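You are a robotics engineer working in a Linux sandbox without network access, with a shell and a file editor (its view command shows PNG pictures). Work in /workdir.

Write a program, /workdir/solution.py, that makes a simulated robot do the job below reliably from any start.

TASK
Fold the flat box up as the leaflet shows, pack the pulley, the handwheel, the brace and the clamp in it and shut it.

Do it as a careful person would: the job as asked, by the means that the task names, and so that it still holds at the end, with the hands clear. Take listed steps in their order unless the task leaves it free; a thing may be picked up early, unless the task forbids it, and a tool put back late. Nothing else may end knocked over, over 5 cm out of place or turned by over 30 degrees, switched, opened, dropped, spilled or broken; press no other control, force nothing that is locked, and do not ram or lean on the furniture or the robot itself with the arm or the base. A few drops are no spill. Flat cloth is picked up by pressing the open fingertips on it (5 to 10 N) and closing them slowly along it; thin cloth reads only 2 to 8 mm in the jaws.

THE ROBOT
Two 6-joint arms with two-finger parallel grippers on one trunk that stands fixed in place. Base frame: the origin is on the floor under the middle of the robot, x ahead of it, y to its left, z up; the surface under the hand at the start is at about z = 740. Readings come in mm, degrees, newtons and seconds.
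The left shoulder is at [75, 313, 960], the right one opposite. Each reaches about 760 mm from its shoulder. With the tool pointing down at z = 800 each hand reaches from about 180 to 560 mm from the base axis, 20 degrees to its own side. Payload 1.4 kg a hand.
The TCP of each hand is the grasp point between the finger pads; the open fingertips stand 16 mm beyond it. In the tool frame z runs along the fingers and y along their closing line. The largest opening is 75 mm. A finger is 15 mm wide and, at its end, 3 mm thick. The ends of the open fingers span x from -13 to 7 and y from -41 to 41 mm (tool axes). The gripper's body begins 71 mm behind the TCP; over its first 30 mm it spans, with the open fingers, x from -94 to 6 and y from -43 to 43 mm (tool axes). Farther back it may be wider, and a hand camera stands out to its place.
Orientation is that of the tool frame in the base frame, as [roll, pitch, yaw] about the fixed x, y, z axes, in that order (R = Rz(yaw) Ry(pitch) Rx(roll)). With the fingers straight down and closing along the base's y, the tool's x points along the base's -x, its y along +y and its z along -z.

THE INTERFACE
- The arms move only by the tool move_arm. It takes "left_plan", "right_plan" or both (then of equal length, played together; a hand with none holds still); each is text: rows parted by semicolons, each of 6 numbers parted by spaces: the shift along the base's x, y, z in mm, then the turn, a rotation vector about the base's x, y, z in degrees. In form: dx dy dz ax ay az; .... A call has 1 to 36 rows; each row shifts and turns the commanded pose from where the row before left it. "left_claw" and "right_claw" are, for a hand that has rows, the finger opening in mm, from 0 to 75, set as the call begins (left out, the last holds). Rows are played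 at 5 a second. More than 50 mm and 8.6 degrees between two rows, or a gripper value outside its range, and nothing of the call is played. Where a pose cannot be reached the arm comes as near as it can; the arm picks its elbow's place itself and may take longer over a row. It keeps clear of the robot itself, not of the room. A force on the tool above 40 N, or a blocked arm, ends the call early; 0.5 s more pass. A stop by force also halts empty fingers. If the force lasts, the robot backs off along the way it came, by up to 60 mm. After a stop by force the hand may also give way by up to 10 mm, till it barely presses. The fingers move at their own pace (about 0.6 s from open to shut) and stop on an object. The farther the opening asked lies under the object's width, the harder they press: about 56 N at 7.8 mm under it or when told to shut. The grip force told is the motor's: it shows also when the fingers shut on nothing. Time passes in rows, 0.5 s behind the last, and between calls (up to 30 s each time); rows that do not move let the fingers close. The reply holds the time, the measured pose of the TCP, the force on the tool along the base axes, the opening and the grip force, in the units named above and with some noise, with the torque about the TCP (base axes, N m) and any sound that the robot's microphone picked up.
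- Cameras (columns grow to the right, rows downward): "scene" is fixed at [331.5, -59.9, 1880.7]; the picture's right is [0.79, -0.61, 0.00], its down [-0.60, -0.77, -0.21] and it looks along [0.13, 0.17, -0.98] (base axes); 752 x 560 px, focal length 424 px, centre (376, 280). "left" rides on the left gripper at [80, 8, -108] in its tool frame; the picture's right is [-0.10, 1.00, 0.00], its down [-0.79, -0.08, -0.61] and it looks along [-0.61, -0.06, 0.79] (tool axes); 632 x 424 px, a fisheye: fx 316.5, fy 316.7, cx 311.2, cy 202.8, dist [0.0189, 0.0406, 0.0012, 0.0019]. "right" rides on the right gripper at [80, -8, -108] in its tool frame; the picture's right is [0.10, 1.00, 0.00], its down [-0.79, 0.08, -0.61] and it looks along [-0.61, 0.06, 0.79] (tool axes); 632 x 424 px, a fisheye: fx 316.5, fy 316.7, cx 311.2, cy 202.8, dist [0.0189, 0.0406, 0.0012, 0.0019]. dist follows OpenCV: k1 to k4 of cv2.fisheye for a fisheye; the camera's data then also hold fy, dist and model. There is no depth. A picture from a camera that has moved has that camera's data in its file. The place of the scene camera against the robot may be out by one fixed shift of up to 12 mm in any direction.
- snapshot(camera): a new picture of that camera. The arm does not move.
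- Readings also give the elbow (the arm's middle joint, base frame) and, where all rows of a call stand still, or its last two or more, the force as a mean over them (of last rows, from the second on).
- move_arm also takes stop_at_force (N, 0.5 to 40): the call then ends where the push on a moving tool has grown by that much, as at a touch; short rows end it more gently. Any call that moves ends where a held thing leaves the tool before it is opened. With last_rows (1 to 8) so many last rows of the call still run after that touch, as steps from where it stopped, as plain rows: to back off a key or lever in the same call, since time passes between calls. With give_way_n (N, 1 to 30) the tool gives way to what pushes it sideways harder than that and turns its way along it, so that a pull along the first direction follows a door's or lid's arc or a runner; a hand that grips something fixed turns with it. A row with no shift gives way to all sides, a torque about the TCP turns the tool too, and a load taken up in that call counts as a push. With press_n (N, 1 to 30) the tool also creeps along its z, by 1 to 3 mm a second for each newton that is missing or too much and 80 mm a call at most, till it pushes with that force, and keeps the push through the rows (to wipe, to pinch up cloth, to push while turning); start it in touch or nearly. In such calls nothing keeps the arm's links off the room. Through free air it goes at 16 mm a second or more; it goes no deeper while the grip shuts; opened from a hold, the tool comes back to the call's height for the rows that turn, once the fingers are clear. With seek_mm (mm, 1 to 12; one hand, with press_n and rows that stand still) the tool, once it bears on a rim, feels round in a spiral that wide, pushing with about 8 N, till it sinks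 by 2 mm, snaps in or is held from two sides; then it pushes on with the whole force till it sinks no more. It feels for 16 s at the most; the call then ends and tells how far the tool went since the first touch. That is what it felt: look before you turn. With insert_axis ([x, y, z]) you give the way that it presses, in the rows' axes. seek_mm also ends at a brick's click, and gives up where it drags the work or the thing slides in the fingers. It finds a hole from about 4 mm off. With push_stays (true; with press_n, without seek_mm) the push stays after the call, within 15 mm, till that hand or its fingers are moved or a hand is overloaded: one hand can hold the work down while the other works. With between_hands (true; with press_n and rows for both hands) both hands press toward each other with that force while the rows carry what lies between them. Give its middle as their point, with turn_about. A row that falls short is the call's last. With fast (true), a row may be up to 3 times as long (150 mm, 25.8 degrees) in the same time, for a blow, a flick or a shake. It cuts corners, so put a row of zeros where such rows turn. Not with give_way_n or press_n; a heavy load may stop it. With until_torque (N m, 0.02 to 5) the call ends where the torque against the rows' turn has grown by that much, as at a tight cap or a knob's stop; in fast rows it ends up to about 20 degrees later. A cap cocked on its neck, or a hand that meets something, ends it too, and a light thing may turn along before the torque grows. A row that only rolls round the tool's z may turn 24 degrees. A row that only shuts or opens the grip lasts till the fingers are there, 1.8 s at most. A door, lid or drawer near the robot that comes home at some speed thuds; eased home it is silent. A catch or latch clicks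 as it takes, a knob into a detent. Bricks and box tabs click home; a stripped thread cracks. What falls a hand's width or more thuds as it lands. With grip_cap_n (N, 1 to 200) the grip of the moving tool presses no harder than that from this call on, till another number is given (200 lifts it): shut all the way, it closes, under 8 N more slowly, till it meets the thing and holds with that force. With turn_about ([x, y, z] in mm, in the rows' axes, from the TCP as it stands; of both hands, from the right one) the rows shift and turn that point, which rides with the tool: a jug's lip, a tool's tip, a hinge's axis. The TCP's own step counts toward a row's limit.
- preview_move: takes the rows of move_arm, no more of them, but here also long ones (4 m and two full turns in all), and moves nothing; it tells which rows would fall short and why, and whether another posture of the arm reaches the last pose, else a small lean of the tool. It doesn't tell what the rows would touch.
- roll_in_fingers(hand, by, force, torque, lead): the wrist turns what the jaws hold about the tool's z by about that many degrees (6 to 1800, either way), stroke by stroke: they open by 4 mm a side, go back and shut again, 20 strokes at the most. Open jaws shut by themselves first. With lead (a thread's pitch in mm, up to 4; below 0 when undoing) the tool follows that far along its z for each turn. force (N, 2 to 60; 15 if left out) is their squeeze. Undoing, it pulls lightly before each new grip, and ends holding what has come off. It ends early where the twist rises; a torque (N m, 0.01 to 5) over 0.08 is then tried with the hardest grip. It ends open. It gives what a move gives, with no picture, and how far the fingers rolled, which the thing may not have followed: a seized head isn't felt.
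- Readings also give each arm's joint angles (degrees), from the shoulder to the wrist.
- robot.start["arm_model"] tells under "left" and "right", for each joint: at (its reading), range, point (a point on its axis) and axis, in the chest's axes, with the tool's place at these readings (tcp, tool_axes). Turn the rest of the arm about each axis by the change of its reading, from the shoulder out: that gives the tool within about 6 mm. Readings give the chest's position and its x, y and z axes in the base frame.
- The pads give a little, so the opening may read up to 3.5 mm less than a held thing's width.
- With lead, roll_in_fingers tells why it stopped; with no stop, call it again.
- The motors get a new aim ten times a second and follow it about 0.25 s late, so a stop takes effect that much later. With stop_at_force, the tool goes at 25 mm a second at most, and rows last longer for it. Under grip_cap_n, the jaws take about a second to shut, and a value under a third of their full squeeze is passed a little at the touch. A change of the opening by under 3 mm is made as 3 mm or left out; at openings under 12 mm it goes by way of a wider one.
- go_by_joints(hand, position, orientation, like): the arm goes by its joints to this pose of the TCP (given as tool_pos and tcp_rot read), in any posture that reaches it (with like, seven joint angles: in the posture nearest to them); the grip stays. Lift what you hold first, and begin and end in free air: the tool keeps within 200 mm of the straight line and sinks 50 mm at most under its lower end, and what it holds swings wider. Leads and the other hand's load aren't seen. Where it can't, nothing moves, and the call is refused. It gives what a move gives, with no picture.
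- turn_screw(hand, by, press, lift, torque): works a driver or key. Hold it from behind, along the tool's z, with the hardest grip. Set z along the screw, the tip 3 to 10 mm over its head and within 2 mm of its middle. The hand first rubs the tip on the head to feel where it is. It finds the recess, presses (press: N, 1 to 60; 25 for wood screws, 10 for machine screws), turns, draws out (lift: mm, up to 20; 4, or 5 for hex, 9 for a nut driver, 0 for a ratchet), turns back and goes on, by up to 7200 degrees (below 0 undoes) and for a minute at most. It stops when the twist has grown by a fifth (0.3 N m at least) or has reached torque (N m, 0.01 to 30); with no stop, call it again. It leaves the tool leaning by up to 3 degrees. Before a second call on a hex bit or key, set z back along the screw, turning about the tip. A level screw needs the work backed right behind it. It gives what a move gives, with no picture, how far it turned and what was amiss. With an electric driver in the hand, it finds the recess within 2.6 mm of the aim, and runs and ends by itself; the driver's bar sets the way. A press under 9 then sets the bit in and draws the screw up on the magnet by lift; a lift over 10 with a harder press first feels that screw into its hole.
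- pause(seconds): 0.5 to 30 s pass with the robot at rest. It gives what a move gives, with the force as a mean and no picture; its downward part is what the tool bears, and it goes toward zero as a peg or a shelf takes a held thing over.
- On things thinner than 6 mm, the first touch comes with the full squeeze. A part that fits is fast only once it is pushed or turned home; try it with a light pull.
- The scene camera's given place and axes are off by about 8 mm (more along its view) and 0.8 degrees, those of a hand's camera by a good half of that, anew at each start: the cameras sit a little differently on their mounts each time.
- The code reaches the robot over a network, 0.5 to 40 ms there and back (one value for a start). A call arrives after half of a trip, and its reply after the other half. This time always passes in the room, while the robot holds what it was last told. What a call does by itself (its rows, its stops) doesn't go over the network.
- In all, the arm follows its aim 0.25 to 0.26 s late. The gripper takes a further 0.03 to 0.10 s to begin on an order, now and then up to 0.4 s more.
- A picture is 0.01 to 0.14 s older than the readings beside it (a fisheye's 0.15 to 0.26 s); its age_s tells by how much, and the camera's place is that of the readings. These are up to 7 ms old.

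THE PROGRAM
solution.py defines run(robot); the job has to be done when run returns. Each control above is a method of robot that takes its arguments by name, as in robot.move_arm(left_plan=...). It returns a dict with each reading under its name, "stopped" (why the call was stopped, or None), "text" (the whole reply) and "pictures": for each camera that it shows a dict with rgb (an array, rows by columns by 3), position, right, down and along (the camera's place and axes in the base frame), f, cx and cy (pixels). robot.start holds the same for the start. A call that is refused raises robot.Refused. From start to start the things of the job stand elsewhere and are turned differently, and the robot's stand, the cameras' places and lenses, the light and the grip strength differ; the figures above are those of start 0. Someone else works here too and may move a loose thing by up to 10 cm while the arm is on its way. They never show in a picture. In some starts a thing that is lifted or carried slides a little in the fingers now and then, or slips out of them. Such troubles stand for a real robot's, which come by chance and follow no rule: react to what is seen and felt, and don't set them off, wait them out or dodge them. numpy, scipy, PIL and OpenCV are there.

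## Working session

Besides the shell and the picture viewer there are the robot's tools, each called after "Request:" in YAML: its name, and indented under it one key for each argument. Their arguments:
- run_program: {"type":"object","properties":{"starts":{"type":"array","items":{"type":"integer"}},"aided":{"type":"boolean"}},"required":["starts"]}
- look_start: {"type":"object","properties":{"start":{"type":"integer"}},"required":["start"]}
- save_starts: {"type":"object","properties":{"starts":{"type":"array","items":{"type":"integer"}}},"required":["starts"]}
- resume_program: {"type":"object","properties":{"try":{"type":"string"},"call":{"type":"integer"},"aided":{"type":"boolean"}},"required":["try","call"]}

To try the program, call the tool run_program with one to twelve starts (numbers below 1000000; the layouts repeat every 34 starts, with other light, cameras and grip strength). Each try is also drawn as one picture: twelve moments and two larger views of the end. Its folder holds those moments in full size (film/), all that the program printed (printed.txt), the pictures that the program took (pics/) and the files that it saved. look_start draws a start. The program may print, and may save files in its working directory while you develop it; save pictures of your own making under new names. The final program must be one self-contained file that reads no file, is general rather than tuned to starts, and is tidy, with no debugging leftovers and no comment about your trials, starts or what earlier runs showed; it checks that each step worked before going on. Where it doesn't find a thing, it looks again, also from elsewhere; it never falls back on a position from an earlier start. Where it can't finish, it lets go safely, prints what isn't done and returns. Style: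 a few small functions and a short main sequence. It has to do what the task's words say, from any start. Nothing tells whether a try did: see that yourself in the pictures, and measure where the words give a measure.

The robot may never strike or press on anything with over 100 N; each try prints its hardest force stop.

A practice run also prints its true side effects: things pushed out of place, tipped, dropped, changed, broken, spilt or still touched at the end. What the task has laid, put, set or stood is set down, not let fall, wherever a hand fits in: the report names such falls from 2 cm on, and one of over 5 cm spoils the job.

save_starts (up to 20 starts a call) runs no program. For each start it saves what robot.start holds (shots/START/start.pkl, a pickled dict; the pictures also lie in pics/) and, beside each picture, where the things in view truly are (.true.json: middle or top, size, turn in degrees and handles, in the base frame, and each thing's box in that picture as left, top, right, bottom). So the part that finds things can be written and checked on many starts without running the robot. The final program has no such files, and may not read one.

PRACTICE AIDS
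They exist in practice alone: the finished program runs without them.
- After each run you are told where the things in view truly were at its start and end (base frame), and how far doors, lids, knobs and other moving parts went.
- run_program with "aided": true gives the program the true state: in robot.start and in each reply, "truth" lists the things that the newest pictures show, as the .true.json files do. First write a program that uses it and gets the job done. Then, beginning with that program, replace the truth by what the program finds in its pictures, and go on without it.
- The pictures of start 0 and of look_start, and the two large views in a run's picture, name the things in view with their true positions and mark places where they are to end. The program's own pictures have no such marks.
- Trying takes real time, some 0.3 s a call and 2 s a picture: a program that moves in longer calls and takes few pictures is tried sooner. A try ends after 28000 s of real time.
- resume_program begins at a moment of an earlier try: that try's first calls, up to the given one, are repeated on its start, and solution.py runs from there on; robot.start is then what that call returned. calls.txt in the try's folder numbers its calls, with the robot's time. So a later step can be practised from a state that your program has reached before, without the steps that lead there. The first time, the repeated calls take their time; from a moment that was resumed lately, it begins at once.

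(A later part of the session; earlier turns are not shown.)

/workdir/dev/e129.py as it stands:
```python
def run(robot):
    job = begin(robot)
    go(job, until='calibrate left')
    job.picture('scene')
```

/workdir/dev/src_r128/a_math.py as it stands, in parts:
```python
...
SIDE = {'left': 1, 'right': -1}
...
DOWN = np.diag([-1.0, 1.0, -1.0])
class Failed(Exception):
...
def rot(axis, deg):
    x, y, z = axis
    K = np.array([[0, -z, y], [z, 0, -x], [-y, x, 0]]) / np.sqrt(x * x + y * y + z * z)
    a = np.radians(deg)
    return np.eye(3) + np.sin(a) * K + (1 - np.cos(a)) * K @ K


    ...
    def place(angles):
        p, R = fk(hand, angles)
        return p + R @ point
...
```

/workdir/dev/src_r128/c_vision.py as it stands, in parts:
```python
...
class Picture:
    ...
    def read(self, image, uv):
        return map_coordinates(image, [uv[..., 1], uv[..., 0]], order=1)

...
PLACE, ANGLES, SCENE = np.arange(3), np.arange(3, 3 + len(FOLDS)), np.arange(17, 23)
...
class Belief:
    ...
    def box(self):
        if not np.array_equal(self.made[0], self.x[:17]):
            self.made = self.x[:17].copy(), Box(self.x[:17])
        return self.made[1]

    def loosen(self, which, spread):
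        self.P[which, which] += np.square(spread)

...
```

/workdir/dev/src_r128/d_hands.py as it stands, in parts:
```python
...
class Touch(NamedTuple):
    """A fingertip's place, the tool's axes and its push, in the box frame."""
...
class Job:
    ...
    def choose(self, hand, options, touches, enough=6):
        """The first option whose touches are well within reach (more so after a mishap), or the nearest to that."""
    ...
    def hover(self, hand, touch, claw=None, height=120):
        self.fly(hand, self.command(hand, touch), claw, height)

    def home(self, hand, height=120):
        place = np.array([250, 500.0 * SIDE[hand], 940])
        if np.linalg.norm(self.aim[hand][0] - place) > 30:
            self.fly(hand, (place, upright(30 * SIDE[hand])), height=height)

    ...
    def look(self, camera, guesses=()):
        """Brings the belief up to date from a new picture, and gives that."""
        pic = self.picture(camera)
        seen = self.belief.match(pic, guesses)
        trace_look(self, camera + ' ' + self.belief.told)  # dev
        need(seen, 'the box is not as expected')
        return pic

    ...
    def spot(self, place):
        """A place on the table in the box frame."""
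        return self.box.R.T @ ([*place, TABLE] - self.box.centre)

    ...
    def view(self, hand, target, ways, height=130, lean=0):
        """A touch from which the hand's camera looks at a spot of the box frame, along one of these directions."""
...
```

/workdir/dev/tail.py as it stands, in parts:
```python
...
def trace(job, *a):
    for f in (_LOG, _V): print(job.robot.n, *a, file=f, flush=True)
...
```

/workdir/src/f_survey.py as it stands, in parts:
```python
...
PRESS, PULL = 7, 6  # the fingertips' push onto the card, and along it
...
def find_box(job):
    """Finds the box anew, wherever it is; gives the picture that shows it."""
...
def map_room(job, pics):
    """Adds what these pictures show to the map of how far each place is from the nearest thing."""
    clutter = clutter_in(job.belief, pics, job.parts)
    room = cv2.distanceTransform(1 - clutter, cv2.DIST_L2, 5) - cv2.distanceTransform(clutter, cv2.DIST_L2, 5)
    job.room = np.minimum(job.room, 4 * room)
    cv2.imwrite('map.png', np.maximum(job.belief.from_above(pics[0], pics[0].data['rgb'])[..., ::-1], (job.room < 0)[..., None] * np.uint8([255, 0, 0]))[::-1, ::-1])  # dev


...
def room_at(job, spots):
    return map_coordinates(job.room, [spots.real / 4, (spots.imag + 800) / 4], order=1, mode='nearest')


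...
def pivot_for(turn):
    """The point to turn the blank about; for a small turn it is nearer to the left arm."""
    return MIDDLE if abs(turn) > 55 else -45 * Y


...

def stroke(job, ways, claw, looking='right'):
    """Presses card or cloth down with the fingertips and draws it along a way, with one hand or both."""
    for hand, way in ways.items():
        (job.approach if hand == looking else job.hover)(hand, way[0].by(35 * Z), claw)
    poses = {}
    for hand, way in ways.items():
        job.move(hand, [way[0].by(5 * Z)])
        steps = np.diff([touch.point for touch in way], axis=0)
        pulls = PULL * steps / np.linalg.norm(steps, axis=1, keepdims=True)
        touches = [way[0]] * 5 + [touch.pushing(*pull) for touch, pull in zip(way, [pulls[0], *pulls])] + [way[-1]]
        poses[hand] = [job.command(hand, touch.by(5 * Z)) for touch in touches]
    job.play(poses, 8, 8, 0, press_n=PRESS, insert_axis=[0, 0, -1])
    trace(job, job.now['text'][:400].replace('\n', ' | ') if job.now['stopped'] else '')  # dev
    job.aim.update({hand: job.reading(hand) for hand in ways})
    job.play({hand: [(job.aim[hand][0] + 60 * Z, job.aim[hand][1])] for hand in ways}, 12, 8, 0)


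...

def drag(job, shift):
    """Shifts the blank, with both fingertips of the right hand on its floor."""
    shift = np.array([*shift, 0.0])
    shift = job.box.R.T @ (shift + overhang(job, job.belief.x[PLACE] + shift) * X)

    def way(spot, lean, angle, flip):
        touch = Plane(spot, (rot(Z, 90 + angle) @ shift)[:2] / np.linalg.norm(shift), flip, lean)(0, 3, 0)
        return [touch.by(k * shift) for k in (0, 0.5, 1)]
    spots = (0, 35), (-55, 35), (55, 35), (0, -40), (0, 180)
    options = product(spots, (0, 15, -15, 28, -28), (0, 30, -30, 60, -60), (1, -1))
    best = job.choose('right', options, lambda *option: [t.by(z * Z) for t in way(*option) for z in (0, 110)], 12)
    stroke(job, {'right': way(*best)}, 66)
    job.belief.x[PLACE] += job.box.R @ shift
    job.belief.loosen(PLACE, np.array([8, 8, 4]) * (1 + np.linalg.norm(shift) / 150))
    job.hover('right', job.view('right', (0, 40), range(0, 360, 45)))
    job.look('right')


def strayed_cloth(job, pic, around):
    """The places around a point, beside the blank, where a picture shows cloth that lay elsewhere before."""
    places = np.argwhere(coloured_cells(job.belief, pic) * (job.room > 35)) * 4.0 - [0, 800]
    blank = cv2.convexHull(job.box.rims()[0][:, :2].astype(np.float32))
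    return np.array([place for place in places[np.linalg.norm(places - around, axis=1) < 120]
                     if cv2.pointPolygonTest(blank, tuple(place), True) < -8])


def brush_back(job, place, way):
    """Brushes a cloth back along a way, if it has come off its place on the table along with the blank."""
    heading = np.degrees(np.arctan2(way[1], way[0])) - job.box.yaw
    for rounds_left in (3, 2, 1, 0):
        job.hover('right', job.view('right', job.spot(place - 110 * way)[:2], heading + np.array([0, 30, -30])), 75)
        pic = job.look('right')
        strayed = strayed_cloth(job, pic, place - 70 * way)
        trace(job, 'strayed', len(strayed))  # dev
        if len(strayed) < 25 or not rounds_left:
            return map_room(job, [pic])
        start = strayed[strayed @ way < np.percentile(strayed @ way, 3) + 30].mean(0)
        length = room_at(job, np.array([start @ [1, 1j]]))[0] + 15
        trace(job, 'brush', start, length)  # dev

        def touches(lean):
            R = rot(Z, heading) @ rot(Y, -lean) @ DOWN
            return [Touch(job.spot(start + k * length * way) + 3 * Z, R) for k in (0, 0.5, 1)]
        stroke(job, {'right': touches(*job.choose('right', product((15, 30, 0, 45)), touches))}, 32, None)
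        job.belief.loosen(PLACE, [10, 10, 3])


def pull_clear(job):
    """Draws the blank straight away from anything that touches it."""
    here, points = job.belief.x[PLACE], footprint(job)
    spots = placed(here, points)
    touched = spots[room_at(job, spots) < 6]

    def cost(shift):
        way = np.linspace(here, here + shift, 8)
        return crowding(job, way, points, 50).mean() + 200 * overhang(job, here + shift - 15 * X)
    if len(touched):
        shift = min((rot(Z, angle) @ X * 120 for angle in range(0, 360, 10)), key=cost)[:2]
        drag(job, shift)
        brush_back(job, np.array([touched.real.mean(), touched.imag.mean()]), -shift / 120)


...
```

View /workdir/view/towel2.png

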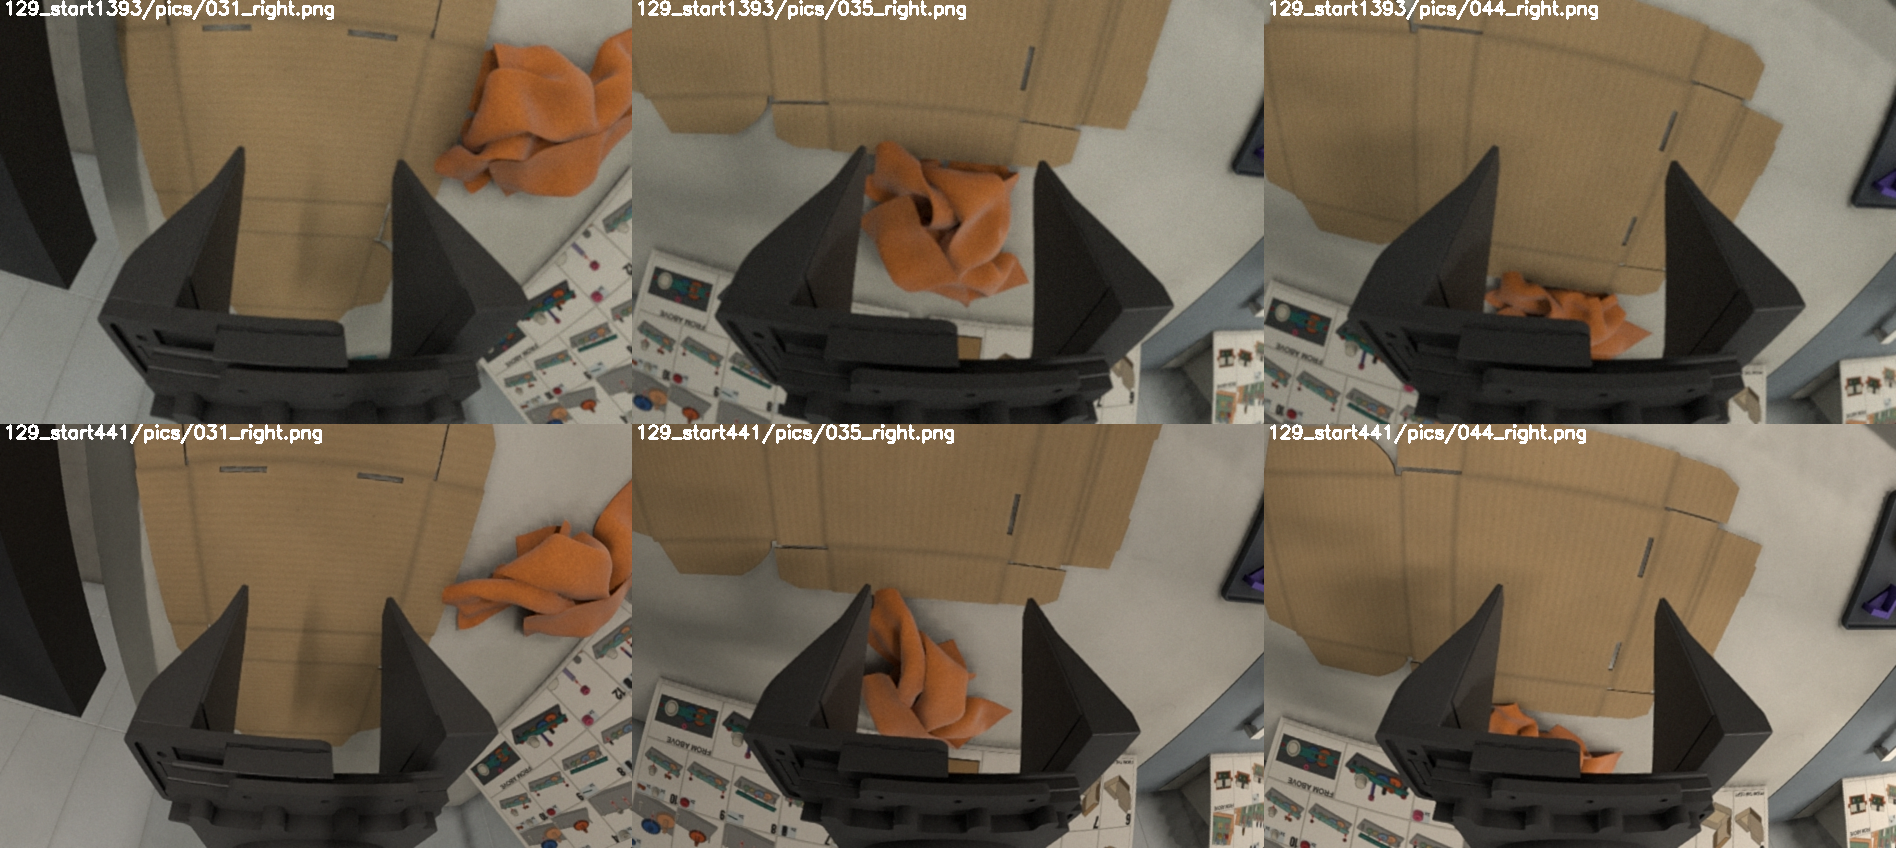

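```bash
cd /workdir; sed -n 1,75p src/h_walls.py
```

```text
# ---------------------------------------------------------------- ears and the double front wall

FRONT = Plane((0, 0), (0, 1), -1, 0)  # the left hand's plane, its camera toward the robot


def bend(job, name, at, top, rest, early=0):
    """Takes a panel by its faces and swings it to the top angle, from which it springs back to the rest angle.

    at(angle, back) is the right hand's touch on the panel, drawn back by so much.
    """
    if job.box.fold[name] > 20:
        with suppress(Failed):
            job.look('right', any_of(name, range(0, 100, 5)))
    angle = max(job.box.fold[name], 0)
    job.belief.expect({name: rest / 2}, 15)  # the best guess if it gets away
    job.move('right', [at(angle, 52), at(angle)], step=14)
    job.move('right', [at(max(angle, early))], 0, hold=3)
    need(1 < job.width('right') < 5, f'the {name} is not in the fingers')
    swung = job.move('right', [at(a) for a in np.linspace(max(angle, early), top, 17)[1:]], hold=1)
    trace(job, name, 'top', job.robot.changes(), job.robot.place())  # dev
    need(swung and 1 < job.width('right') < 5, f'the {name} has not followed the fingers')
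    job.wait(10)
    job.move('right', [at(a) for a in np.linspace(top, rest, 8)[1:]])
    job.move('right', [at(rest), at(rest), at(rest, 56)], 30, step=15)
    job.belief.expect({name: rest - 2}, 4)
    job.belief.loosen(PLACE, [3, 3, 1])


def fold_ear(job, name):
    """Swings an ear inward about its upright hinge while the left hand holds the blank down."""
    side, point, (_, half), _ = PANELS[name]
    end = np.sign(point[0])

    def swing(lean, early, stand, heading):
        T = rot(-end * Y, max(job.box.fold[side], stand) - 88)

        def at(angle, back=0):
            grasp = [0.1 * end * back, 0, 29 + back] + 42 * half * rot(Z, end * half * angle) @ Y
            return Touch([96.5 * end, 81 * half, 1.5] + T @ grasp,
                         T @ rot(Z, end * half * max(angle, early)) @ rot(end * X, lean) @ upright(heading))
        return at

    def reach(*option):
        at = swing(*option)
        return [at(0, 52), at(85, 56), *map(at, range(0, 153, 19))]
    away = -10 if name == 'near front ear' else 0  # the lean that takes the gripper past the left hand
    options = sorted(product((0, -10, 10, -20, 20), (0, 15, 30), (80, 90), (90, -90)),
                     key=lambda o: abs(o[0] - away) / 20 + o[1] / 30 + o[2] / 15)
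    option = job.choose('right', options, reach, 4)
    job.home('right')
    held = pin(job, *((-65 * end, -170) if half < 0 else (0, -100)), 12, 42)
    at, early = swing(*option), option[1]
    job.approach('right', at(job.box.fold[name], 52), 60)
    bend(job, name, at, *((154, 94) if half > 0 else (146, 85)), early)
    unpin(job, held)
    job.belief.loosen(ANGLES[FOLDS.index(side)], 2)


# the planes in which each hand may take a wall by its faces: the near side wall, and the double front wall
HOLDS = {'right': [((96.5, 50), (1, 0), 1, lean) for lean in (-30, -20, -10, 0)],
         'left': [((x, -80.7), (0, -1), 1, lean) for lean, x in product((0, -12, -24, -32, -39), (0, 25, 50))]}


def wall_touches(*plane):
    """The touches by which a hand comes down to a wall, holds it, and leaves it."""
    return [Plane(*plane)(x, z, 0) for x, z in ((10, 80), (10, 18), (0, 18), (6, 80))]


def hold_wall(job, hand, plane=None):
    """Takes a wall by its faces; gives the touch."""
    above, beside, touch, _ = wall_touches(*plane or job.choose(hand, HOLDS[hand], wall_touches))
    job.approach(hand, above, 56)
    job.move(hand, [beside, touch], step=14)
```

```bash
cd /workdir; sed -n 1,40p src/g_crease.py; grep -n "pin(" src/*.py
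```

```text
# ---------------------------------------------------------------- the side walls

WALL = 48.2  # from a side's hinge to its edge


def pin(job, x, y, force, width=75):
    """Presses the card down with both left fingertips, as near to a spot as they reach; gives the touch."""
    def pressed(nearer, heading):
        R = rot(Z, heading) @ rot(X, 43) @ upright(90)
        return [Touch((x, y - nearer, 3.5), R, (0, -force / 7, -force)), Touch((x, y - nearer, 45) - 20 * R[:, 2], R)]
    touch, above = pressed(*job.choose('left', product(range(0, 121, 20), (0, 12, 24)), pressed))
    job.approach('left', above, width)
    job.move('left', [touch.pushing(0, 0, 0), touch])
    need(job.push('left')[2] < -0.4 * force, 'the hand does not hold the card down')
    return touch


def unpin(job, touch):
    job.move('left', [touch.pushing(0, 0, 0), Touch(touch.point - 40 * touch.R[:, 2] + 50 * Z, touch.R)], step=15)
    job.home('left')


def bite(job, at, steepest):
    """Prises the edge of a flat panel up with one finger while the other holds the card down; tells whether it did."""
    def pinned(pitch, width):
        return at(inner, level, pitch, -width / 2, (-7, -18))

    def let_go():
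        job.move('right', [at(inner, 3, 0, -33, (0, -6)), at(inner, 3, 0, -37.5), at(inner + 2, 22, -4, -37.5)],
                 75, step=8)
    gap, pitch = 3.5, -4
    for _ in range(4):
        outer, inner = WALL + gap, WALL + gap - 75
        job.move('right', [at(outer, 15, pitch, 37.5), at(outer, 4, pitch, 37.5), at(outer, 0, pitch, 37.5, (0, -2))]
                 + [at(inner, 5.5, pitch, -37.5, (0, -force), 15.5) for force in (9, 16)], step=6)
        before = at.tip(job, 'right', 37.5)[0]
        level = 5.5 - np.clip((23 + job.push('right')[2]) / 4, -4, 2.5)
        job.move('right', [at(inner, level, pitch, -width / 2, (-1, -16), width / 2 - 26)
src/f_survey.py:162:def spin(job, turn):
src/f_survey.py:249:                spin(job, wrap(miss[2]))
src/g_crease.py:8:def pin(job, x, y, force, width=75):
src/g_crease.py:20:def unpin(job, touch):
src/g_crease.py:141:        held = pin(job, -38 * way[0], -60, 22)
src/g_crease.py:148:        unpin(job, held)
src/h_walls.py:53:    held = pin(job, *((-65 * end, -170) if half < 0 else (0, -100)), 12, 42)
src/h_walls.py:57:    unpin(job, held)
```

```bash
cd /workdir; python3 - <<'E'
p='src/f_survey.py'
s=open(p).read()
a=s.index('def stroke('); b=s.index('def drag(')
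print(s[a:b])
a=s.index('def brush_back'); b=s.index('def pull_clear')
new='''def brush(job, start, shift):
    """Shifts cloth with the right fingertips, while the left ones hold the blank down, to which it may cling."""
    way = [job.spot(start + k * shift) + 3 * Z for k in (0, 0.5, 1)]
    spots = np.array(list(product((-55, 0, 55), (-160, -110, -40, 35, 180, 250), [3])))
    gaps = np.linalg.norm(spots - way[0], axis=1)
    holds = [[spots[k]] * 3 for k in gaps.argsort() if gaps[k] > 220]
    stroke(job, {'right': leaning(job, 'right', [way]), 'left': leaning(job, 'left', holds)}, 34, None)
    job.home('left')
    job.belief.loosen(PLACE, [10, 10, 3])


def brush_back(job, place, way):
    """Brushes a cloth back along a way, if it has come off its place on the table along with the blank."""
    heading = np.degrees(np.arctan2(way[1], way[0])) - job.box.yaw
    for rounds_left in (3, 2, 1, 0):
        job.hover('right', job.view('right', job.spot(place - 110 * way)[:2], heading + np.array([0, 30, -30])), 75)
        pic = job.look('right')
        strayed = strayed_cloth(job, pic, place - 70 * way)
        trace(job, 'strayed', len(strayed), job.robot.place())  # dev
        if len(strayed) < 25 or not rounds_left:
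            return map_room(job, [pic])
        start = strayed[strayed @ way < np.percentile(strayed @ way, 3) + 30].mean(0)
        trace(job, 'brush', start)  # dev
        brush(job, start, way * room_at(job, np.array([start @ [1, 1j]])))


'''
s=s[:a]+new+s[b:]
s=s.replace("pulls = PULL * steps / np.linalg.norm(steps, axis=1, keepdims=True)","pulls = PULL * steps / np.maximum(np.linalg.norm(steps, axis=1, keepdims=True), 1e-6)")
a=s.index('def spin('); b=s.index('def drag(')
s=s[:a]+'''def leaning(job, hand, ways):
    """The touches along the first of some ways that a hand reaches well, leaning as much as it has to."""
    def touches(way, lean):
        return [Touch(spot, rot(Z, job.heading(hand, spot[:2])) @ rot(Y, -lean) @ DOWN) for spot in way]
    return touches(*job.choose(hand, product(ways, (10, 0, 20, -12, 30, -24, 43)), touches, 10))


def spin(job, turn):
    """Turns the blank, with the fingertips of the hands on either side of the point that it turns about."""
    def way(hand):
        return [pivot_for(turn) + 3 * Z + 122 * SIDE[hand] * rot(Z, angle) @ X for angle in arc]
    half = np.sign(turn) * min(0.55 * abs(turn) + 3.5, 33)  # the fingertips slip and give a little
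    arc = np.linspace(-half, half, 6) + 88 - job.box.yaw
    job.home('right')
    stroke(job, {hand: leaning(job, hand, [way(hand)]) for hand in SIDE}, 0)
    job.home('left')
    find_box(job)


'''+s[b:]
open(p,'w').write(s)
E
sh dev/mk.sh dev/e129.py; awk 'length>120' src/f_survey.py
```

```text
def stroke(job, ways, claw, looking='right'):
    """Presses card or cloth down with the fingertips and draws it along a way, with one hand or both."""
    for hand, way in ways.items():
        (job.approach if hand == looking else job.hover)(hand, way[0].by(35 * Z), claw)
    poses = {}
    for hand, way in ways.items():
        job.move(hand, [way[0].by(5 * Z)])
        steps = np.diff([touch.point for touch in way], axis=0)
        pulls = PULL * steps / np.linalg.norm(steps, axis=1, keepdims=True)
        touches = [way[0]] * 5 + [touch.pushing(*pull) for touch, pull in zip(way, [pulls[0], *pulls])] + [way[-1]]
        poses[hand] = [job.command(hand, touch.by(5 * Z)) for touch in touches]
    job.play(poses, 8, 8, 0, press_n=PRESS, insert_axis=[0, 0, -1])
    trace(job, job.now['text'][:400].replace('\n', ' | ') if job.now['stopped'] else '')  # dev
    job.aim.update({hand: job.reading(hand) for hand in ways})
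    job.play({hand: [(job.aim[hand][0] + 60 * Z, job.aim[hand][1])] for hand in ways}, 12, 8, 0)


def spin(job, turn):
    """Turns the blank, with the fingertips of the hands on either side of the point that it turns about."""
    def way(hand, lean):
        half = np.sign(turn) * min(0.55 * abs(turn) + 3.5, 33)  # the fingertips slip and give a little
        arc = np.linspace(-half, half, 6) + 88 - job.box.yaw
        spots = [pivot_for(turn) + 3 * Z + 122 * SIDE[hand] * rot(Z, angle) @ X for angle in arc]
        return [Touch(spot, rot(Z, job.heading(hand, spot[:2])) @ rot(Y, -lean) @ DOWN) for spot in spots]
    job.home('right')
    leans = 10, 0, 20, -12, 30, -24, 43
    stroke(job, {hand: way(*job.choose(hand, product([hand], leans), way, 10)) for hand in SIDE}, 0)
    job.home('left')
    find_box(job)



    cv2.imwrite('map.png', np.maximum(job.belief.from_above(pics[0], pics[0].data['rgb'])[..., ::-1], (job.room < 0)[..., None] * np.uint8([255, 0, 0]))[::-1, ::-1])  # dev
```

Request:
run_program:
  starts: [2005,1393,373,441,475,543]
  aided: true

```text
start 2005: the program ran to its end; ended at 159 s after 69 calls; force stops 0; side effects: bed towel was pushed out of place; picture: runs/130_start2005/film.png
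truly, at the start (base frame, mm): flat box middle [465.0, -278.0, 743.0], turned -173.0 degrees; pulley middle [322.0, 182.0, 753.0], turned -167.0 degrees; flat box inside top [465.0, -280.0, 744.0], turned -173.0 degrees; handwheel middle [246.0, 164.0, 753.0], turned -157.0 degrees; brace middle [340.0, 106.0, 753.0], turned -175.0 degrees; clamp middle [264.0, 88.0, 753.0], turned -142.0 degrees; order tray middle [293.0, 135.0, 745.0], turned -167.0 degrees; flat box right front ear middle [331.0, -185.0, 742.0], turned to -0.0 degrees (shut 90.0, open 0.0); flat box inner wall middle [444.0, -117.0, 742.0], turned to -0.0 degrees (shut 90.0, open 0.0); flat box wall top middle [447.0, -144.0, 742.0], turned to -0.0 degrees (shut 90.0, open 0.0); flat box front wall middle [451.0, -171.0, 743.0], turned to -0.0 degrees (shut 90.0, open 0.0); flat box right side middle [345.0, -294.0, 742.0], turned to 0.0 degrees (shut 90.0, open 0.0); flat box left front ear middle [570.0, -154.0, 744.0], turned to -0.0 degrees (shut 90.0, open 0.0); flat box right back ear middle [359.0, -400.0, 742.0], turned to -0.0 degrees (shut 90.0, open 0.0); flat box back wall middle [478.0, -386.0, 742.0], turned to -0.1 degrees (shut 90.0, open 0.0); flat box left side middle [584.0, -263.0, 744.0], turned to 0.6 degrees (shut 90.0, open 0.0)
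truly, at the end (base frame, mm): flat box middle [360.0, -213.0, 742.0], turned 178.0 degrees; pulley middle [322.0, 182.0, 753.0], turned -167.0 degrees; flat box inside top [359.0, -215.0, 743.0], turned 178.0 degrees; handwheel middle [246.0, 164.0, 753.0], turned -157.0 degrees; brace middle [340.0, 106.0, 753.0], turned -175.0 degrees; clamp middle [264.0, 88.0, 753.0], turned -142.0 degrees; flat box right lid wing middle [242.0, -424.0, 742.0], turned to 0.2 degrees (shut 90.0, open 0.0); flat box lid flap middle [350.0, -523.0, 742.0], turned to 0.0 degrees (shut 90.0, open 0.0); flat box lid middle [353.0, -424.0, 742.0], turned to -0.0 degrees (shut 90.0, open 0.0); flat box right back ear middle [236.0, -317.0, 742.0], turned to 0.2 degrees (shut 90.0, open 0.0); flat box back wall middle [356.0, -321.0, 742.0], turned to 0.0 degrees (shut 90.0, open 0.0); flat box left lid wing middle [463.0, -431.0, 742.0], turned to 0.1 degrees (shut 90.0, open 0.0); fan carrier middle [536.0, 489.0, 764.0], turned 0.0 degrees; flat box left back ear middle [476.0, -325.0, 743.0], turned to -0.0 degrees (shut 90.0, open 0.0); flat box right side middle [239.0, -209.0, 742.0], turned to 0.3 degrees (shut 90.0, open 0.0); folded teal t-shirt middle [361.0, -791.0, 771.0], turned -89.0 degrees
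truly, parts that move: flat box right front ear turns from 90 (shut) to 0 (open) degrees: -0 at the start, -0 to -0 on the way, -0 at the end; flat box inner wall turns from 90 (shut) to 0 (open) degrees: -0 at the start, -0 to 0.1 on the way, 0.1 at the end; flat box wall top turns from 90 (shut) to 0 (open) degrees: -0 at the start, -0.1 to -0 on the way, -0.1 at the end; flat box front wall turns from 90 (shut) to 0 (open) degrees: -0 at the start, -0 to -0 on the way, 0 at the end; flat box right side turns from 90 (shut) to 0 (open) degrees: 0 at the start, 0 to 0.3 on the way, 0.3 at the end; flat box left front ear turns from 90 (shut) to 0 (open) degrees: -0 at the start, -0 to -0 on the way, -0 at the end; flat box right back ear turns from 90 (shut) to 0 (open) degrees: -0 at the start, -0 to 0.2 on the way, 0.2 at the end; flat box back wall turns from 90 (shut) to 0 (open) degrees: -0.1 at the start, -0.1 to 0.1 on the way, 0 at the end
pull clear: the left hand does not get through

start 1393: the program ran to its end; ended at 169 s after 72 calls; force stops 0; side effects: bed towel was pushed out of place; picture: runs/130_start1393/film.png
truly, at the start (base frame, mm): flat box middle [465.0, -278.0, 743.0], turned -173.0 degrees; pulley middle [322.0, 182.0, 753.0], turned -167.0 degrees; flat box inside top [465.0, -280.0, 744.0], turned -173.0 degrees; handwheel middle [246.0, 164.0, 753.0], turned -157.0 degrees; brace middle [340.0, 106.0, 753.0], turned -175.0 degrees; clamp middle [264.0, 88.0, 753.0], turned -142.0 degrees; flat box right front ear middle [331.0, -185.0, 742.0], turned to -0.0 degrees (shut 90.0, open 0.0); order tray middle [293.0, 135.0, 745.0], turned -167.0 degrees; flat box front wall middle [451.0, -171.0,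 743.0], turned to -0.0 degrees (shut 90.0, open 0.0); flat box wall top middle [447.0, -144.0, 742.0], turned to -0.0 degrees (shut 90.0, open 0.0); flat box inner wall middle [444.0, -117.0, 742.0], turned to -0.0 degrees (shut 90.0, open 0.0); flat box right side middle [345.0, -294.0, 742.0], turned to 0.0 degrees (shut 90.0, open 0.0); flat box left front ear middle [570.0, -154.0, 744.0], turned to -0.0 degrees (shut 90.0, open 0.0); flat box right back ear middle [359.0, -400.0, 742.0], turned to -0.0 degrees (shut 90.0, open 0.0); flat box left side middle [584.0, -263.0, 744.0], turned to 0.6 degrees (shut 90.0, open 0.0); flat box back wall middle [478.0, -386.0, 742.0], turned to -0.1 degrees (shut 90.0, open 0.0)
truly, at the end (base frame, mm): flat box middle [360.0, -207.0, 742.0], turned -180.0 degrees; pulley middle [322.0, 182.0, 753.0], turned -167.0 degrees; flat box inside top [360.0, -209.0, 743.0], turned -180.0 degrees; handwheel middle [246.0, 164.0, 753.0], turned -157.0 degrees; brace middle [340.0, 106.0, 753.0], turned -175.0 degrees; clamp middle [264.0, 88.0, 753.0], turned -142.0 degrees; flat box right lid wing middle [250.0, -422.0, 742.0], turned to 0.2 degrees (shut 90.0, open 0.0); flat box lid flap middle [361.0, -517.0, 742.0], turned to 0.0 degrees (shut 90.0, open 0.0); flat box lid middle [361.0, -419.0, 742.0], turned to -0.0 degrees (shut 90.0, open 0.0); flat box right back ear middle [240.0, -315.0, 742.0], turned to 0.2 degrees (shut 90.0, open 0.0); flat box back wall middle [360.0, -315.0, 742.0], turned to -0.0 degrees (shut 90.0, open 0.0); flat box left lid wing middle [471.0, -421.0, 742.0], turned to 0.1 degrees (shut 90.0, open 0.0); fan carrier middle [536.0, 489.0, 764.0], turned 0.0 degrees; flat box right side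 middle [239.0, -208.0, 742.0], turned to 0.3 degrees (shut 90.0, open 0.0); flat box left back ear middle [481.0, -314.0, 743.0], turned to -0.0 degrees (shut 90.0, open 0.0); folded teal t-shirt middle [361.0, -791.0, 771.0], turned -89.0 degrees
truly, parts that move: flat box right front ear turns from 90 (shut) to 0 (open) degrees: -0 at the start, -0 to 0.1 on the way, 0.1 at the end; flat box front wall turns from 90 (shut) to 0 (open) degrees: -0 at the start, -0 to 0.1 on the way, 0.1 at the end; flat box wall top turns from 90 (shut) to 0 (open) degrees: -0 at the start, -0.1 to 0.1 on the way, -0.1 at the end; flat box inner wall turns from 90 (shut) to 0 (open) degrees: -0 at the start, -0 to 0.2 on the way, 0.1 at the end; flat box right side turns from 90 (shut) to 0 (open) degrees: 0 at the start, 0 to 0.3 on the way, 0.3 at the end; flat box left front ear turns from 90 (shut) to 0 (open) degrees: -0 at the start, -0 to -0 on the way, -0 at the end; flat box right back ear turns from 90 (shut) to 0 (open) degrees: -0 at the start, -0 to 0.2 on the way, 0.2 at the end; flat box left side turns from 90 (shut) to 0 (open) degrees: 0.6 at the start, 0.6 to 2.9 on the way, 2.3 at the end
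pull clear: the left hand does not get through

start 373: the program ran to its end; ended at 197 s after 88 calls; force stops 0; side effects: none; picture: runs/130_start373/film.png
truly, at the start (base frame, mm): flat box middle [465.0, -278.0, 743.0], turned -173.0 degrees; pulley middle [322.0, 182.0, 753.0], turned -167.0 degrees; flat box inside top [465.0, -280.0, 744.0], turned -173.0 degrees; handwheel middle [246.0, 164.0, 753.0], turned -157.0 degrees; brace middle [340.0, 106.0, 753.0], turned -175.0 degrees; clamp middle [264.0, 88.0, 753.0], turned -142.0 degrees; order tray middle [293.0, 135.0, 745.0], turned -167.0 degrees; flat box right front ear middle [331.0, -185.0, 742.0], turned to -0.0 degrees (shut 90.0, open 0.0); flat box right side middle [345.0, -294.0, 742.0], turned to 0.0 degrees (shut 90.0, open 0.0); flat box front wall middle [451.0, -171.0, 743.0], turned to -0.0 degrees (shut 90.0, open 0.0); flat box wall top middle [447.0, -144.0, 742.0], turned to -0.0 degrees (shut 90.0, open 0.0); flat box inner wall middle [444.0, -117.0, 742.0], turned to -0.0 degrees (shut 90.0, open 0.0); flat box right back ear middle [359.0, -400.0, 742.0], turned to -0.0 degrees (shut 90.0, open 0.0); flat box back wall middle [478.0, -386.0, 742.0], turned to -0.1 degrees (shut 90.0, open 0.0); flat box left front ear middle [570.0, -154.0, 744.0], turned to -0.0 degrees (shut 90.0, open 0.0); flat box left side middle [584.0, -263.0, 744.0], turned to 0.6 degrees (shut 90.0, open 0.0)
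truly, at the end (base frame, mm): flat box middle [358.0, -210.0, 741.0], turned 177.0 degrees; pulley middle [322.0, 182.0, 753.0], turned -167.0 degrees; flat box inside top [358.0, -212.0, 743.0], turned 177.0 degrees; handwheel middle [246.0, 164.0, 753.0], turned -157.0 degrees; brace middle [340.0, 106.0, 753.0], turned -175.0 degrees; clamp middle [264.0, 88.0, 753.0], turned -142.0 degrees; flat box right lid wing middle [238.0, -419.0, 742.0], turned to 0.2 degrees (shut 90.0, open 0.0); flat box lid flap middle [344.0, -519.0, 741.0], turned to 0.0 degrees (shut 90.0, open 0.0); flat box lid middle [348.0, -421.0, 742.0], turned to -0.0 degrees (shut 90.0, open 0.0); flat box right back ear middle [233.0, -312.0, 742.0], turned to 0.2 degrees (shut 90.0, open 0.0); flat box back wall middle [353.0, -318.0, 742.0], turned to 0.0 degrees (shut 90.0, open 0.0); flat box left lid wing middle [459.0, -429.0, 742.0], turned to 0.0 degrees (shut 90.0, open 0.0); fan carrier middle [536.0, 489.0, 764.0], turned 0.0 degrees; flat box left back ear middle [473.0, -323.0, 742.0], turned to 0.1 degrees (shut 90.0, open 0.0); flat box right side middle [237.0, -204.0, 742.0], turned to 0.2 degrees (shut 90.0, open 0.0); folded teal t-shirt middle [361.0, -791.0, 771.0], turned -89.0 degrees
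truly, parts that move: flat box right front ear turns from 90 (shut) to 0 (open) degrees: -0 at the start, -0 to -0 on the way, 0 at the end; flat box right side turns from 90 (shut) to 0 (open) degrees: 0 at the start, 0 to 0.2 on the way, 0.2 at the end; flat box front wall turns from 90 (shut) to 0 (open) degrees: -0 at the start, -0 to 0.1 on the way, 0.1 at the end; flat box wall top turns from 90 (shut) to 0 (open) degrees: -0 at the start, -0.1 to -0 on the way, -0.1 at the end; flat box inner wall turns from 90 (shut) to 0 (open) degrees: -0 at the start, -0 to 0.1 on the way, 0.1 at the end; flat box right back ear turns from 90 (shut) to 0 (open) degrees: -0 at the start, -0 to 0.2 on the way, 0.2 at the end; flat box back wall turns from 90 (shut) to 0 (open) degrees: -0.1 at the start, -0.1 to 0.1 on the way, 0 at the end; flat box left front ear turns from 90 (shut) to 0 (open) degrees: -0 at the start, -0 to -0 on the way, -0 at the end
pull clear: the left hand does not get through

start 441: the program ran to its end; ended at 180 s after 78 calls; force stops 0; side effects: none; picture: runs/130_start441/film.png
truly, at the start (base frame, mm): flat box middle [465.0, -278.0, 743.0], turned -173.0 degrees; pulley middle [322.0, 182.0, 753.0], turned -167.0 degrees; flat box inside top [465.0, -280.0, 744.0], turned -173.0 degrees; handwheel middle [246.0, 164.0, 753.0], turned -157.0 degrees; brace middle [340.0, 106.0, 753.0], turned -175.0 degrees; clamp middle [264.0, 88.0, 753.0], turned -142.0 degrees; flat box right side middle [345.0, -294.0, 742.0], turned to 0.0 degrees (shut 90.0, open 0.0); flat box right front ear middle [331.0, -185.0, 742.0], turned to -0.0 degrees (shut 90.0, open 0.0); flat box front wall middle [451.0, -171.0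, 743.0], turned to -0.0 degrees (shut 90.0, open 0.0); flat box wall top middle [447.0, -144.0, 742.0], turned to -0.0 degrees (shut 90.0, open 0.0); flat box right back ear middle [359.0, -400.0, 742.0], turned to -0.0 degrees (shut 90.0, open 0.0); flat box inner wall middle [444.0, -117.0, 742.0], turned to -0.0 degrees (shut 90.0, open 0.0); flat box back wall middle [478.0, -386.0, 742.0], turned to -0.1 degrees (shut 90.0, open 0.0); order tray middle [293.0, 135.0, 745.0], turned -167.0 degrees; flat box left side middle [584.0, -263.0, 744.0], turned to 0.6 degrees (shut 90.0, open 0.0); flat box left front ear middle [570.0, -154.0, 744.0], turned to -0.0 degrees (shut 90.0, open 0.0)
truly, at the end (base frame, mm): flat box middle [359.0, -212.0, 741.0], turned 178.0 degrees; pulley middle [322.0, 182.0, 753.0], turned -167.0 degrees; flat box inside top [359.0, -214.0, 743.0], turned 178.0 degrees; handwheel middle [246.0, 164.0, 753.0], turned -157.0 degrees; brace middle [340.0, 106.0, 753.0], turned -175.0 degrees; clamp middle [264.0, 88.0, 753.0], turned -142.0 degrees; flat box right lid wing middle [241.0, -422.0, 742.0], turned to 0.1 degrees (shut 90.0, open 0.0); flat box lid flap middle [348.0, -522.0, 741.0], turned to 0.0 degrees (shut 90.0, open 0.0); flat box lid middle [352.0, -423.0, 742.0], turned to -0.0 degrees (shut 90.0, open 0.0); flat box right back ear middle [235.0, -315.0, 742.0], turned to 0.2 degrees (shut 90.0, open 0.0); flat box back wall middle [355.0, -320.0, 742.0], turned to 0.0 degrees (shut 90.0, open 0.0); flat box left lid wing middle [462.0, -430.0, 742.0], turned to 0.1 degrees (shut 90.0, open 0.0); fan carrier middle [536.0, 489.0, 764.0], turned 0.0 degrees; flat box left back ear middle [476.0, -324.0, 742.0],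 turned to 0.0 degrees (shut 90.0, open 0.0); flat box right side middle [239.0, -208.0, 742.0], turned to 0.3 degrees (shut 90.0, open 0.0); folded teal t-shirt middle [361.0, -791.0, 771.0], turned -89.0 degrees
truly, parts that move: flat box right side turns from 90 (shut) to 0 (open) degrees: 0 at the start, 0 to 0.3 on the way, 0.3 at the end; flat box right front ear turns from 90 (shut) to 0 (open) degrees: -0 at the start, -0 to 0.1 on the way, 0.1 at the end; flat box front wall turns from 90 (shut) to 0 (open) degrees: -0 at the start, -0 to 0.1 on the way, 0.1 at the end; flat box wall top turns from 90 (shut) to 0 (open) degrees: -0 at the start, -0.1 to -0 on the way, -0.1 at the end; flat box right back ear turns from 90 (shut) to 0 (open) degrees: -0 at the start, -0 to 0.2 on the way, 0.2 at the end; flat box inner wall turns from 90 (shut) to 0 (open) degrees: -0 at the start, -0 to 0.1 on the way, 0.1 at the end; flat box back wall turns from 90 (shut) to 0 (open) degrees: -0.1 at the start, -0.1 to 0.1 on the way, 0 at the end; flat box left side turns from 90 (shut) to 0 (open) degrees: 0.6 at the start, 0.6 to 2.5 on the way, 1.1 at the end
pull clear: the left hand does not get through

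start 475: the program ran to its end; ended at 173 s after 76 calls; force stops 0; side effects: bed towel was pushed out of place; picture: runs/130_start475/film.png
truly, at the start (base frame, mm): flat box middle [465.0, -278.0, 743.0], turned -173.0 degrees; pulley middle [322.0, 182.0, 753.0], turned -167.0 degrees; flat box inside top [465.0, -280.0, 744.0], turned -173.0 degrees; handwheel middle [246.0, 164.0, 753.0], turned -157.0 degrees; brace middle [340.0, 106.0, 753.0], turned -175.0 degrees; clamp middle [264.0, 88.0, 753.0], turned -142.0 degrees; flat box right front ear middle [331.0, -185.0, 742.0], turned to -0.0 degrees (shut 90.0, open 0.0); order tray middle [293.0, 135.0, 745.0], turned -167.0 degrees; flat box front wall middle [451.0, -171.0, 743.0], turned to -0.0 degrees (shut 90.0, open 0.0); flat box wall top middle [447.0, -144.0, 742.0], turned to -0.0 degrees (shut 90.0, open 0.0); flat box right side middle [345.0, -294.0, 742.0], turned to 0.0 degrees (shut 90.0, open 0.0); flat box inner wall middle [444.0, -117.0, 742.0], turned to -0.0 degrees (shut 90.0, open 0.0); flat box right back ear middle [359.0, -400.0, 742.0], turned to -0.0 degrees (shut 90.0, open 0.0); flat box left front ear middle [570.0, -154.0, 744.0], turned to -0.0 degrees (shut 90.0, open 0.0); flat box back wall middle [478.0, -386.0, 742.0], turned to -0.1 degrees (shut 90.0, open 0.0); flat box left side middle [584.0, -263.0, 744.0], turned to 0.6 degrees (shut 90.0, open 0.0)
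truly, at the end (base frame, mm): flat box middle [356.0, -216.0, 742.0], turned -180.0 degrees; pulley middle [322.0, 182.0, 753.0], turned -167.0 degrees; flat box inside top [356.0, -217.0, 743.0], turned -180.0 degrees; handwheel middle [246.0, 164.0, 753.0], turned -157.0 degrees; brace middle [340.0, 106.0, 753.0], turned -175.0 degrees; clamp middle [264.0, 88.0, 753.0], turned -142.0 degrees; flat box right lid wing middle [246.0, -431.0, 742.0], turned to 0.2 degrees (shut 90.0, open 0.0); flat box lid flap middle [357.0, -526.0, 742.0], turned to 0.0 degrees (shut 90.0, open 0.0); flat box lid middle [357.0, -427.0, 742.0], turned to -0.0 degrees (shut 90.0, open 0.0); flat box right back ear middle [236.0, -324.0, 742.0], turned to 0.3 degrees (shut 90.0, open 0.0); flat box back wall middle [356.0, -324.0, 742.0], turned to -0.0 degrees (shut 90.0, open 0.0); flat box left lid wing middle [467.0, -430.0, 742.0], turned to 0.0 degrees (shut 90.0, open 0.0); fan carrier middle [536.0, 489.0, 764.0], turned 0.0 degrees; flat box right side middle [235.0, -216.0, 742.0], turned to 0.3 degrees (shut 90.0, open 0.0); flat box left back ear middle [477.0, -323.0, 743.0], turned to -0.0 degrees (shut 90.0, open 0.0); folded teal t-shirt middle [361.0, -791.0, 771.0], turned -89.0 degrees
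truly, parts that move: flat box right front ear turns from 90 (shut) to 0 (open) degrees: -0 at the start, -0 to -0 on the way, 0 at the end; flat box front wall turns from 90 (shut) to 0 (open) degrees: -0 at the start, -0 to 0.1 on the way, 0.1 at the end; flat box wall top turns from 90 (shut) to 0 (open) degrees: -0 at the start, -0.1 to 0.1 on the way, -0 at the end; flat box right side turns from 90 (shut) to 0 (open) degrees: 0 at the start, 0 to 0.3 on the way, 0.3 at the end; flat box inner wall turns from 90 (shut) to 0 (open) degrees: -0 at the start, -0 to 0.2 on the way, 0.1 at the end; flat box right back ear turns from 90 (shut) to 0 (open) degrees: -0 at the start, -0 to 0.3 on the way, 0.3 at the end; flat box left front ear turns from 90 (shut) to 0 (open) degrees: -0 at the start, -0 to -0 on the way, -0 at the end; flat box back wall turns from 90 (shut) to 0 (open) degrees: -0.1 at the start, -0.4 to 0.1 on the way, -0 at the end
pull clear: the left hand does not get through

start 543: the program ran to its end; ended at 179 s after 78 calls; force stops 0; side effects: none; picture: runs/130_start543/film.png
truly, at the start (base frame, mm): flat box middle [465.0, -278.0, 743.0], turned -173.0 degrees; pulley middle [322.0, 182.0, 753.0], turned -167.0 degrees; flat box inside top [465.0, -280.0, 744.0], turned -173.0 degrees; handwheel middle [246.0, 164.0, 753.0], turned -157.0 degrees; brace middle [340.0, 106.0, 753.0], turned -175.0 degrees; clamp middle [264.0, 88.0, 753.0], turned -142.0 degrees; order tray middle [293.0, 135.0, 745.0], turned -167.0 degrees; flat box right front ear middle [331.0, -185.0, 742.0], turned to -0.0 degrees (shut 90.0, open 0.0); flat box inner wall middle [444.0, -117.0, 742.0], turned to -0.0 degrees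 (shut 90.0, open 0.0); flat box wall top middle [447.0, -144.0, 742.0], turned to -0.0 degrees (shut 90.0, open 0.0); flat box front wall middle [451.0, -171.0, 743.0], turned to -0.0 degrees (shut 90.0, open 0.0); flat box right side middle [345.0, -294.0, 742.0], turned to 0.0 degrees (shut 90.0, open 0.0); flat box right back ear middle [359.0, -400.0, 742.0], turned to -0.0 degrees (shut 90.0, open 0.0); flat box left front ear middle [570.0, -154.0, 744.0], turned to -0.0 degrees (shut 90.0, open 0.0); flat box back wall middle [478.0, -386.0, 742.0], turned to -0.1 degrees (shut 90.0, open 0.0); flat box left side middle [584.0, -263.0, 744.0], turned to 0.6 degrees (shut 90.0, open 0.0)
truly, at the end (base frame, mm): flat box middle [359.0, -206.0, 741.0], turned 177.0 degrees; pulley middle [322.0, 182.0, 753.0], turned -167.0 degrees; flat box inside top [359.0, -208.0, 743.0], turned 177.0 degrees; handwheel middle [246.0, 164.0, 753.0], turned -157.0 degrees; brace middle [340.0, 106.0, 753.0], turned -175.0 degrees; clamp middle [264.0, 88.0, 753.0], turned -142.0 degrees; flat box right lid wing middle [237.0, -414.0, 742.0], turned to 0.2 degrees (shut 90.0, open 0.0); flat box lid flap middle [343.0, -515.0, 741.0], turned to 0.0 degrees (shut 90.0, open 0.0); flat box lid middle [348.0, -417.0, 742.0], turned to -0.0 degrees (shut 90.0, open 0.0); flat box right back ear middle [233.0, -307.0, 742.0], turned to 0.2 degrees (shut 90.0, open 0.0); flat box back wall middle [353.0, -314.0, 742.0], turned to 0.0 degrees (shut 90.0, open 0.0); flat box left lid wing middle [458.0, -426.0, 742.0], turned to 0.1 degrees (shut 90.0, open 0.0); fan carrier middle [536.0, 489.0, 764.0], turned 0.0 degrees; flat box left back ear middle [474.0, -320.0, 742.0],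 turned to 0.3 degrees (shut 90.0, open 0.0); flat box right side middle [239.0, -200.0, 742.0], turned to 0.2 degrees (shut 90.0, open 0.0); folded teal t-shirt middle [361.0, -791.0, 771.0], turned -89.0 degrees
truly, parts that move: flat box right front ear turns from 90 (shut) to 0 (open) degrees: -0 at the start, -0 to -0 on the way, 0 at the end; flat box inner wall turns from 90 (shut) to 0 (open) degrees: -0 at the start, -0 to 0.1 on the way, 0.1 at the end; flat box wall top turns from 90 (shut) to 0 (open) degrees: -0 at the start, -0.1 to -0 on the way, -0.1 at the end; flat box front wall turns from 90 (shut) to 0 (open) degrees: -0 at the start, -0 to 0.1 on the way, 0 at the end; flat box right side turns from 90 (shut) to 0 (open) degrees: 0 at the start, 0 to 0.2 on the way, 0.2 at the end; flat box right back ear turns from 90 (shut) to 0 (open) degrees: -0 at the start, -0 to 0.2 on the way, 0.2 at the end; flat box left front ear turns from 90 (shut) to 0 (open) degrees: -0 at the start, -0 to -0 on the way, -0 at the end; flat box back wall turns from 90 (shut) to 0 (open) degrees: -0.1 at the start, -0.1 to 0.1 on the way, 0 at the end
pull clear: the left hand does not get through
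```

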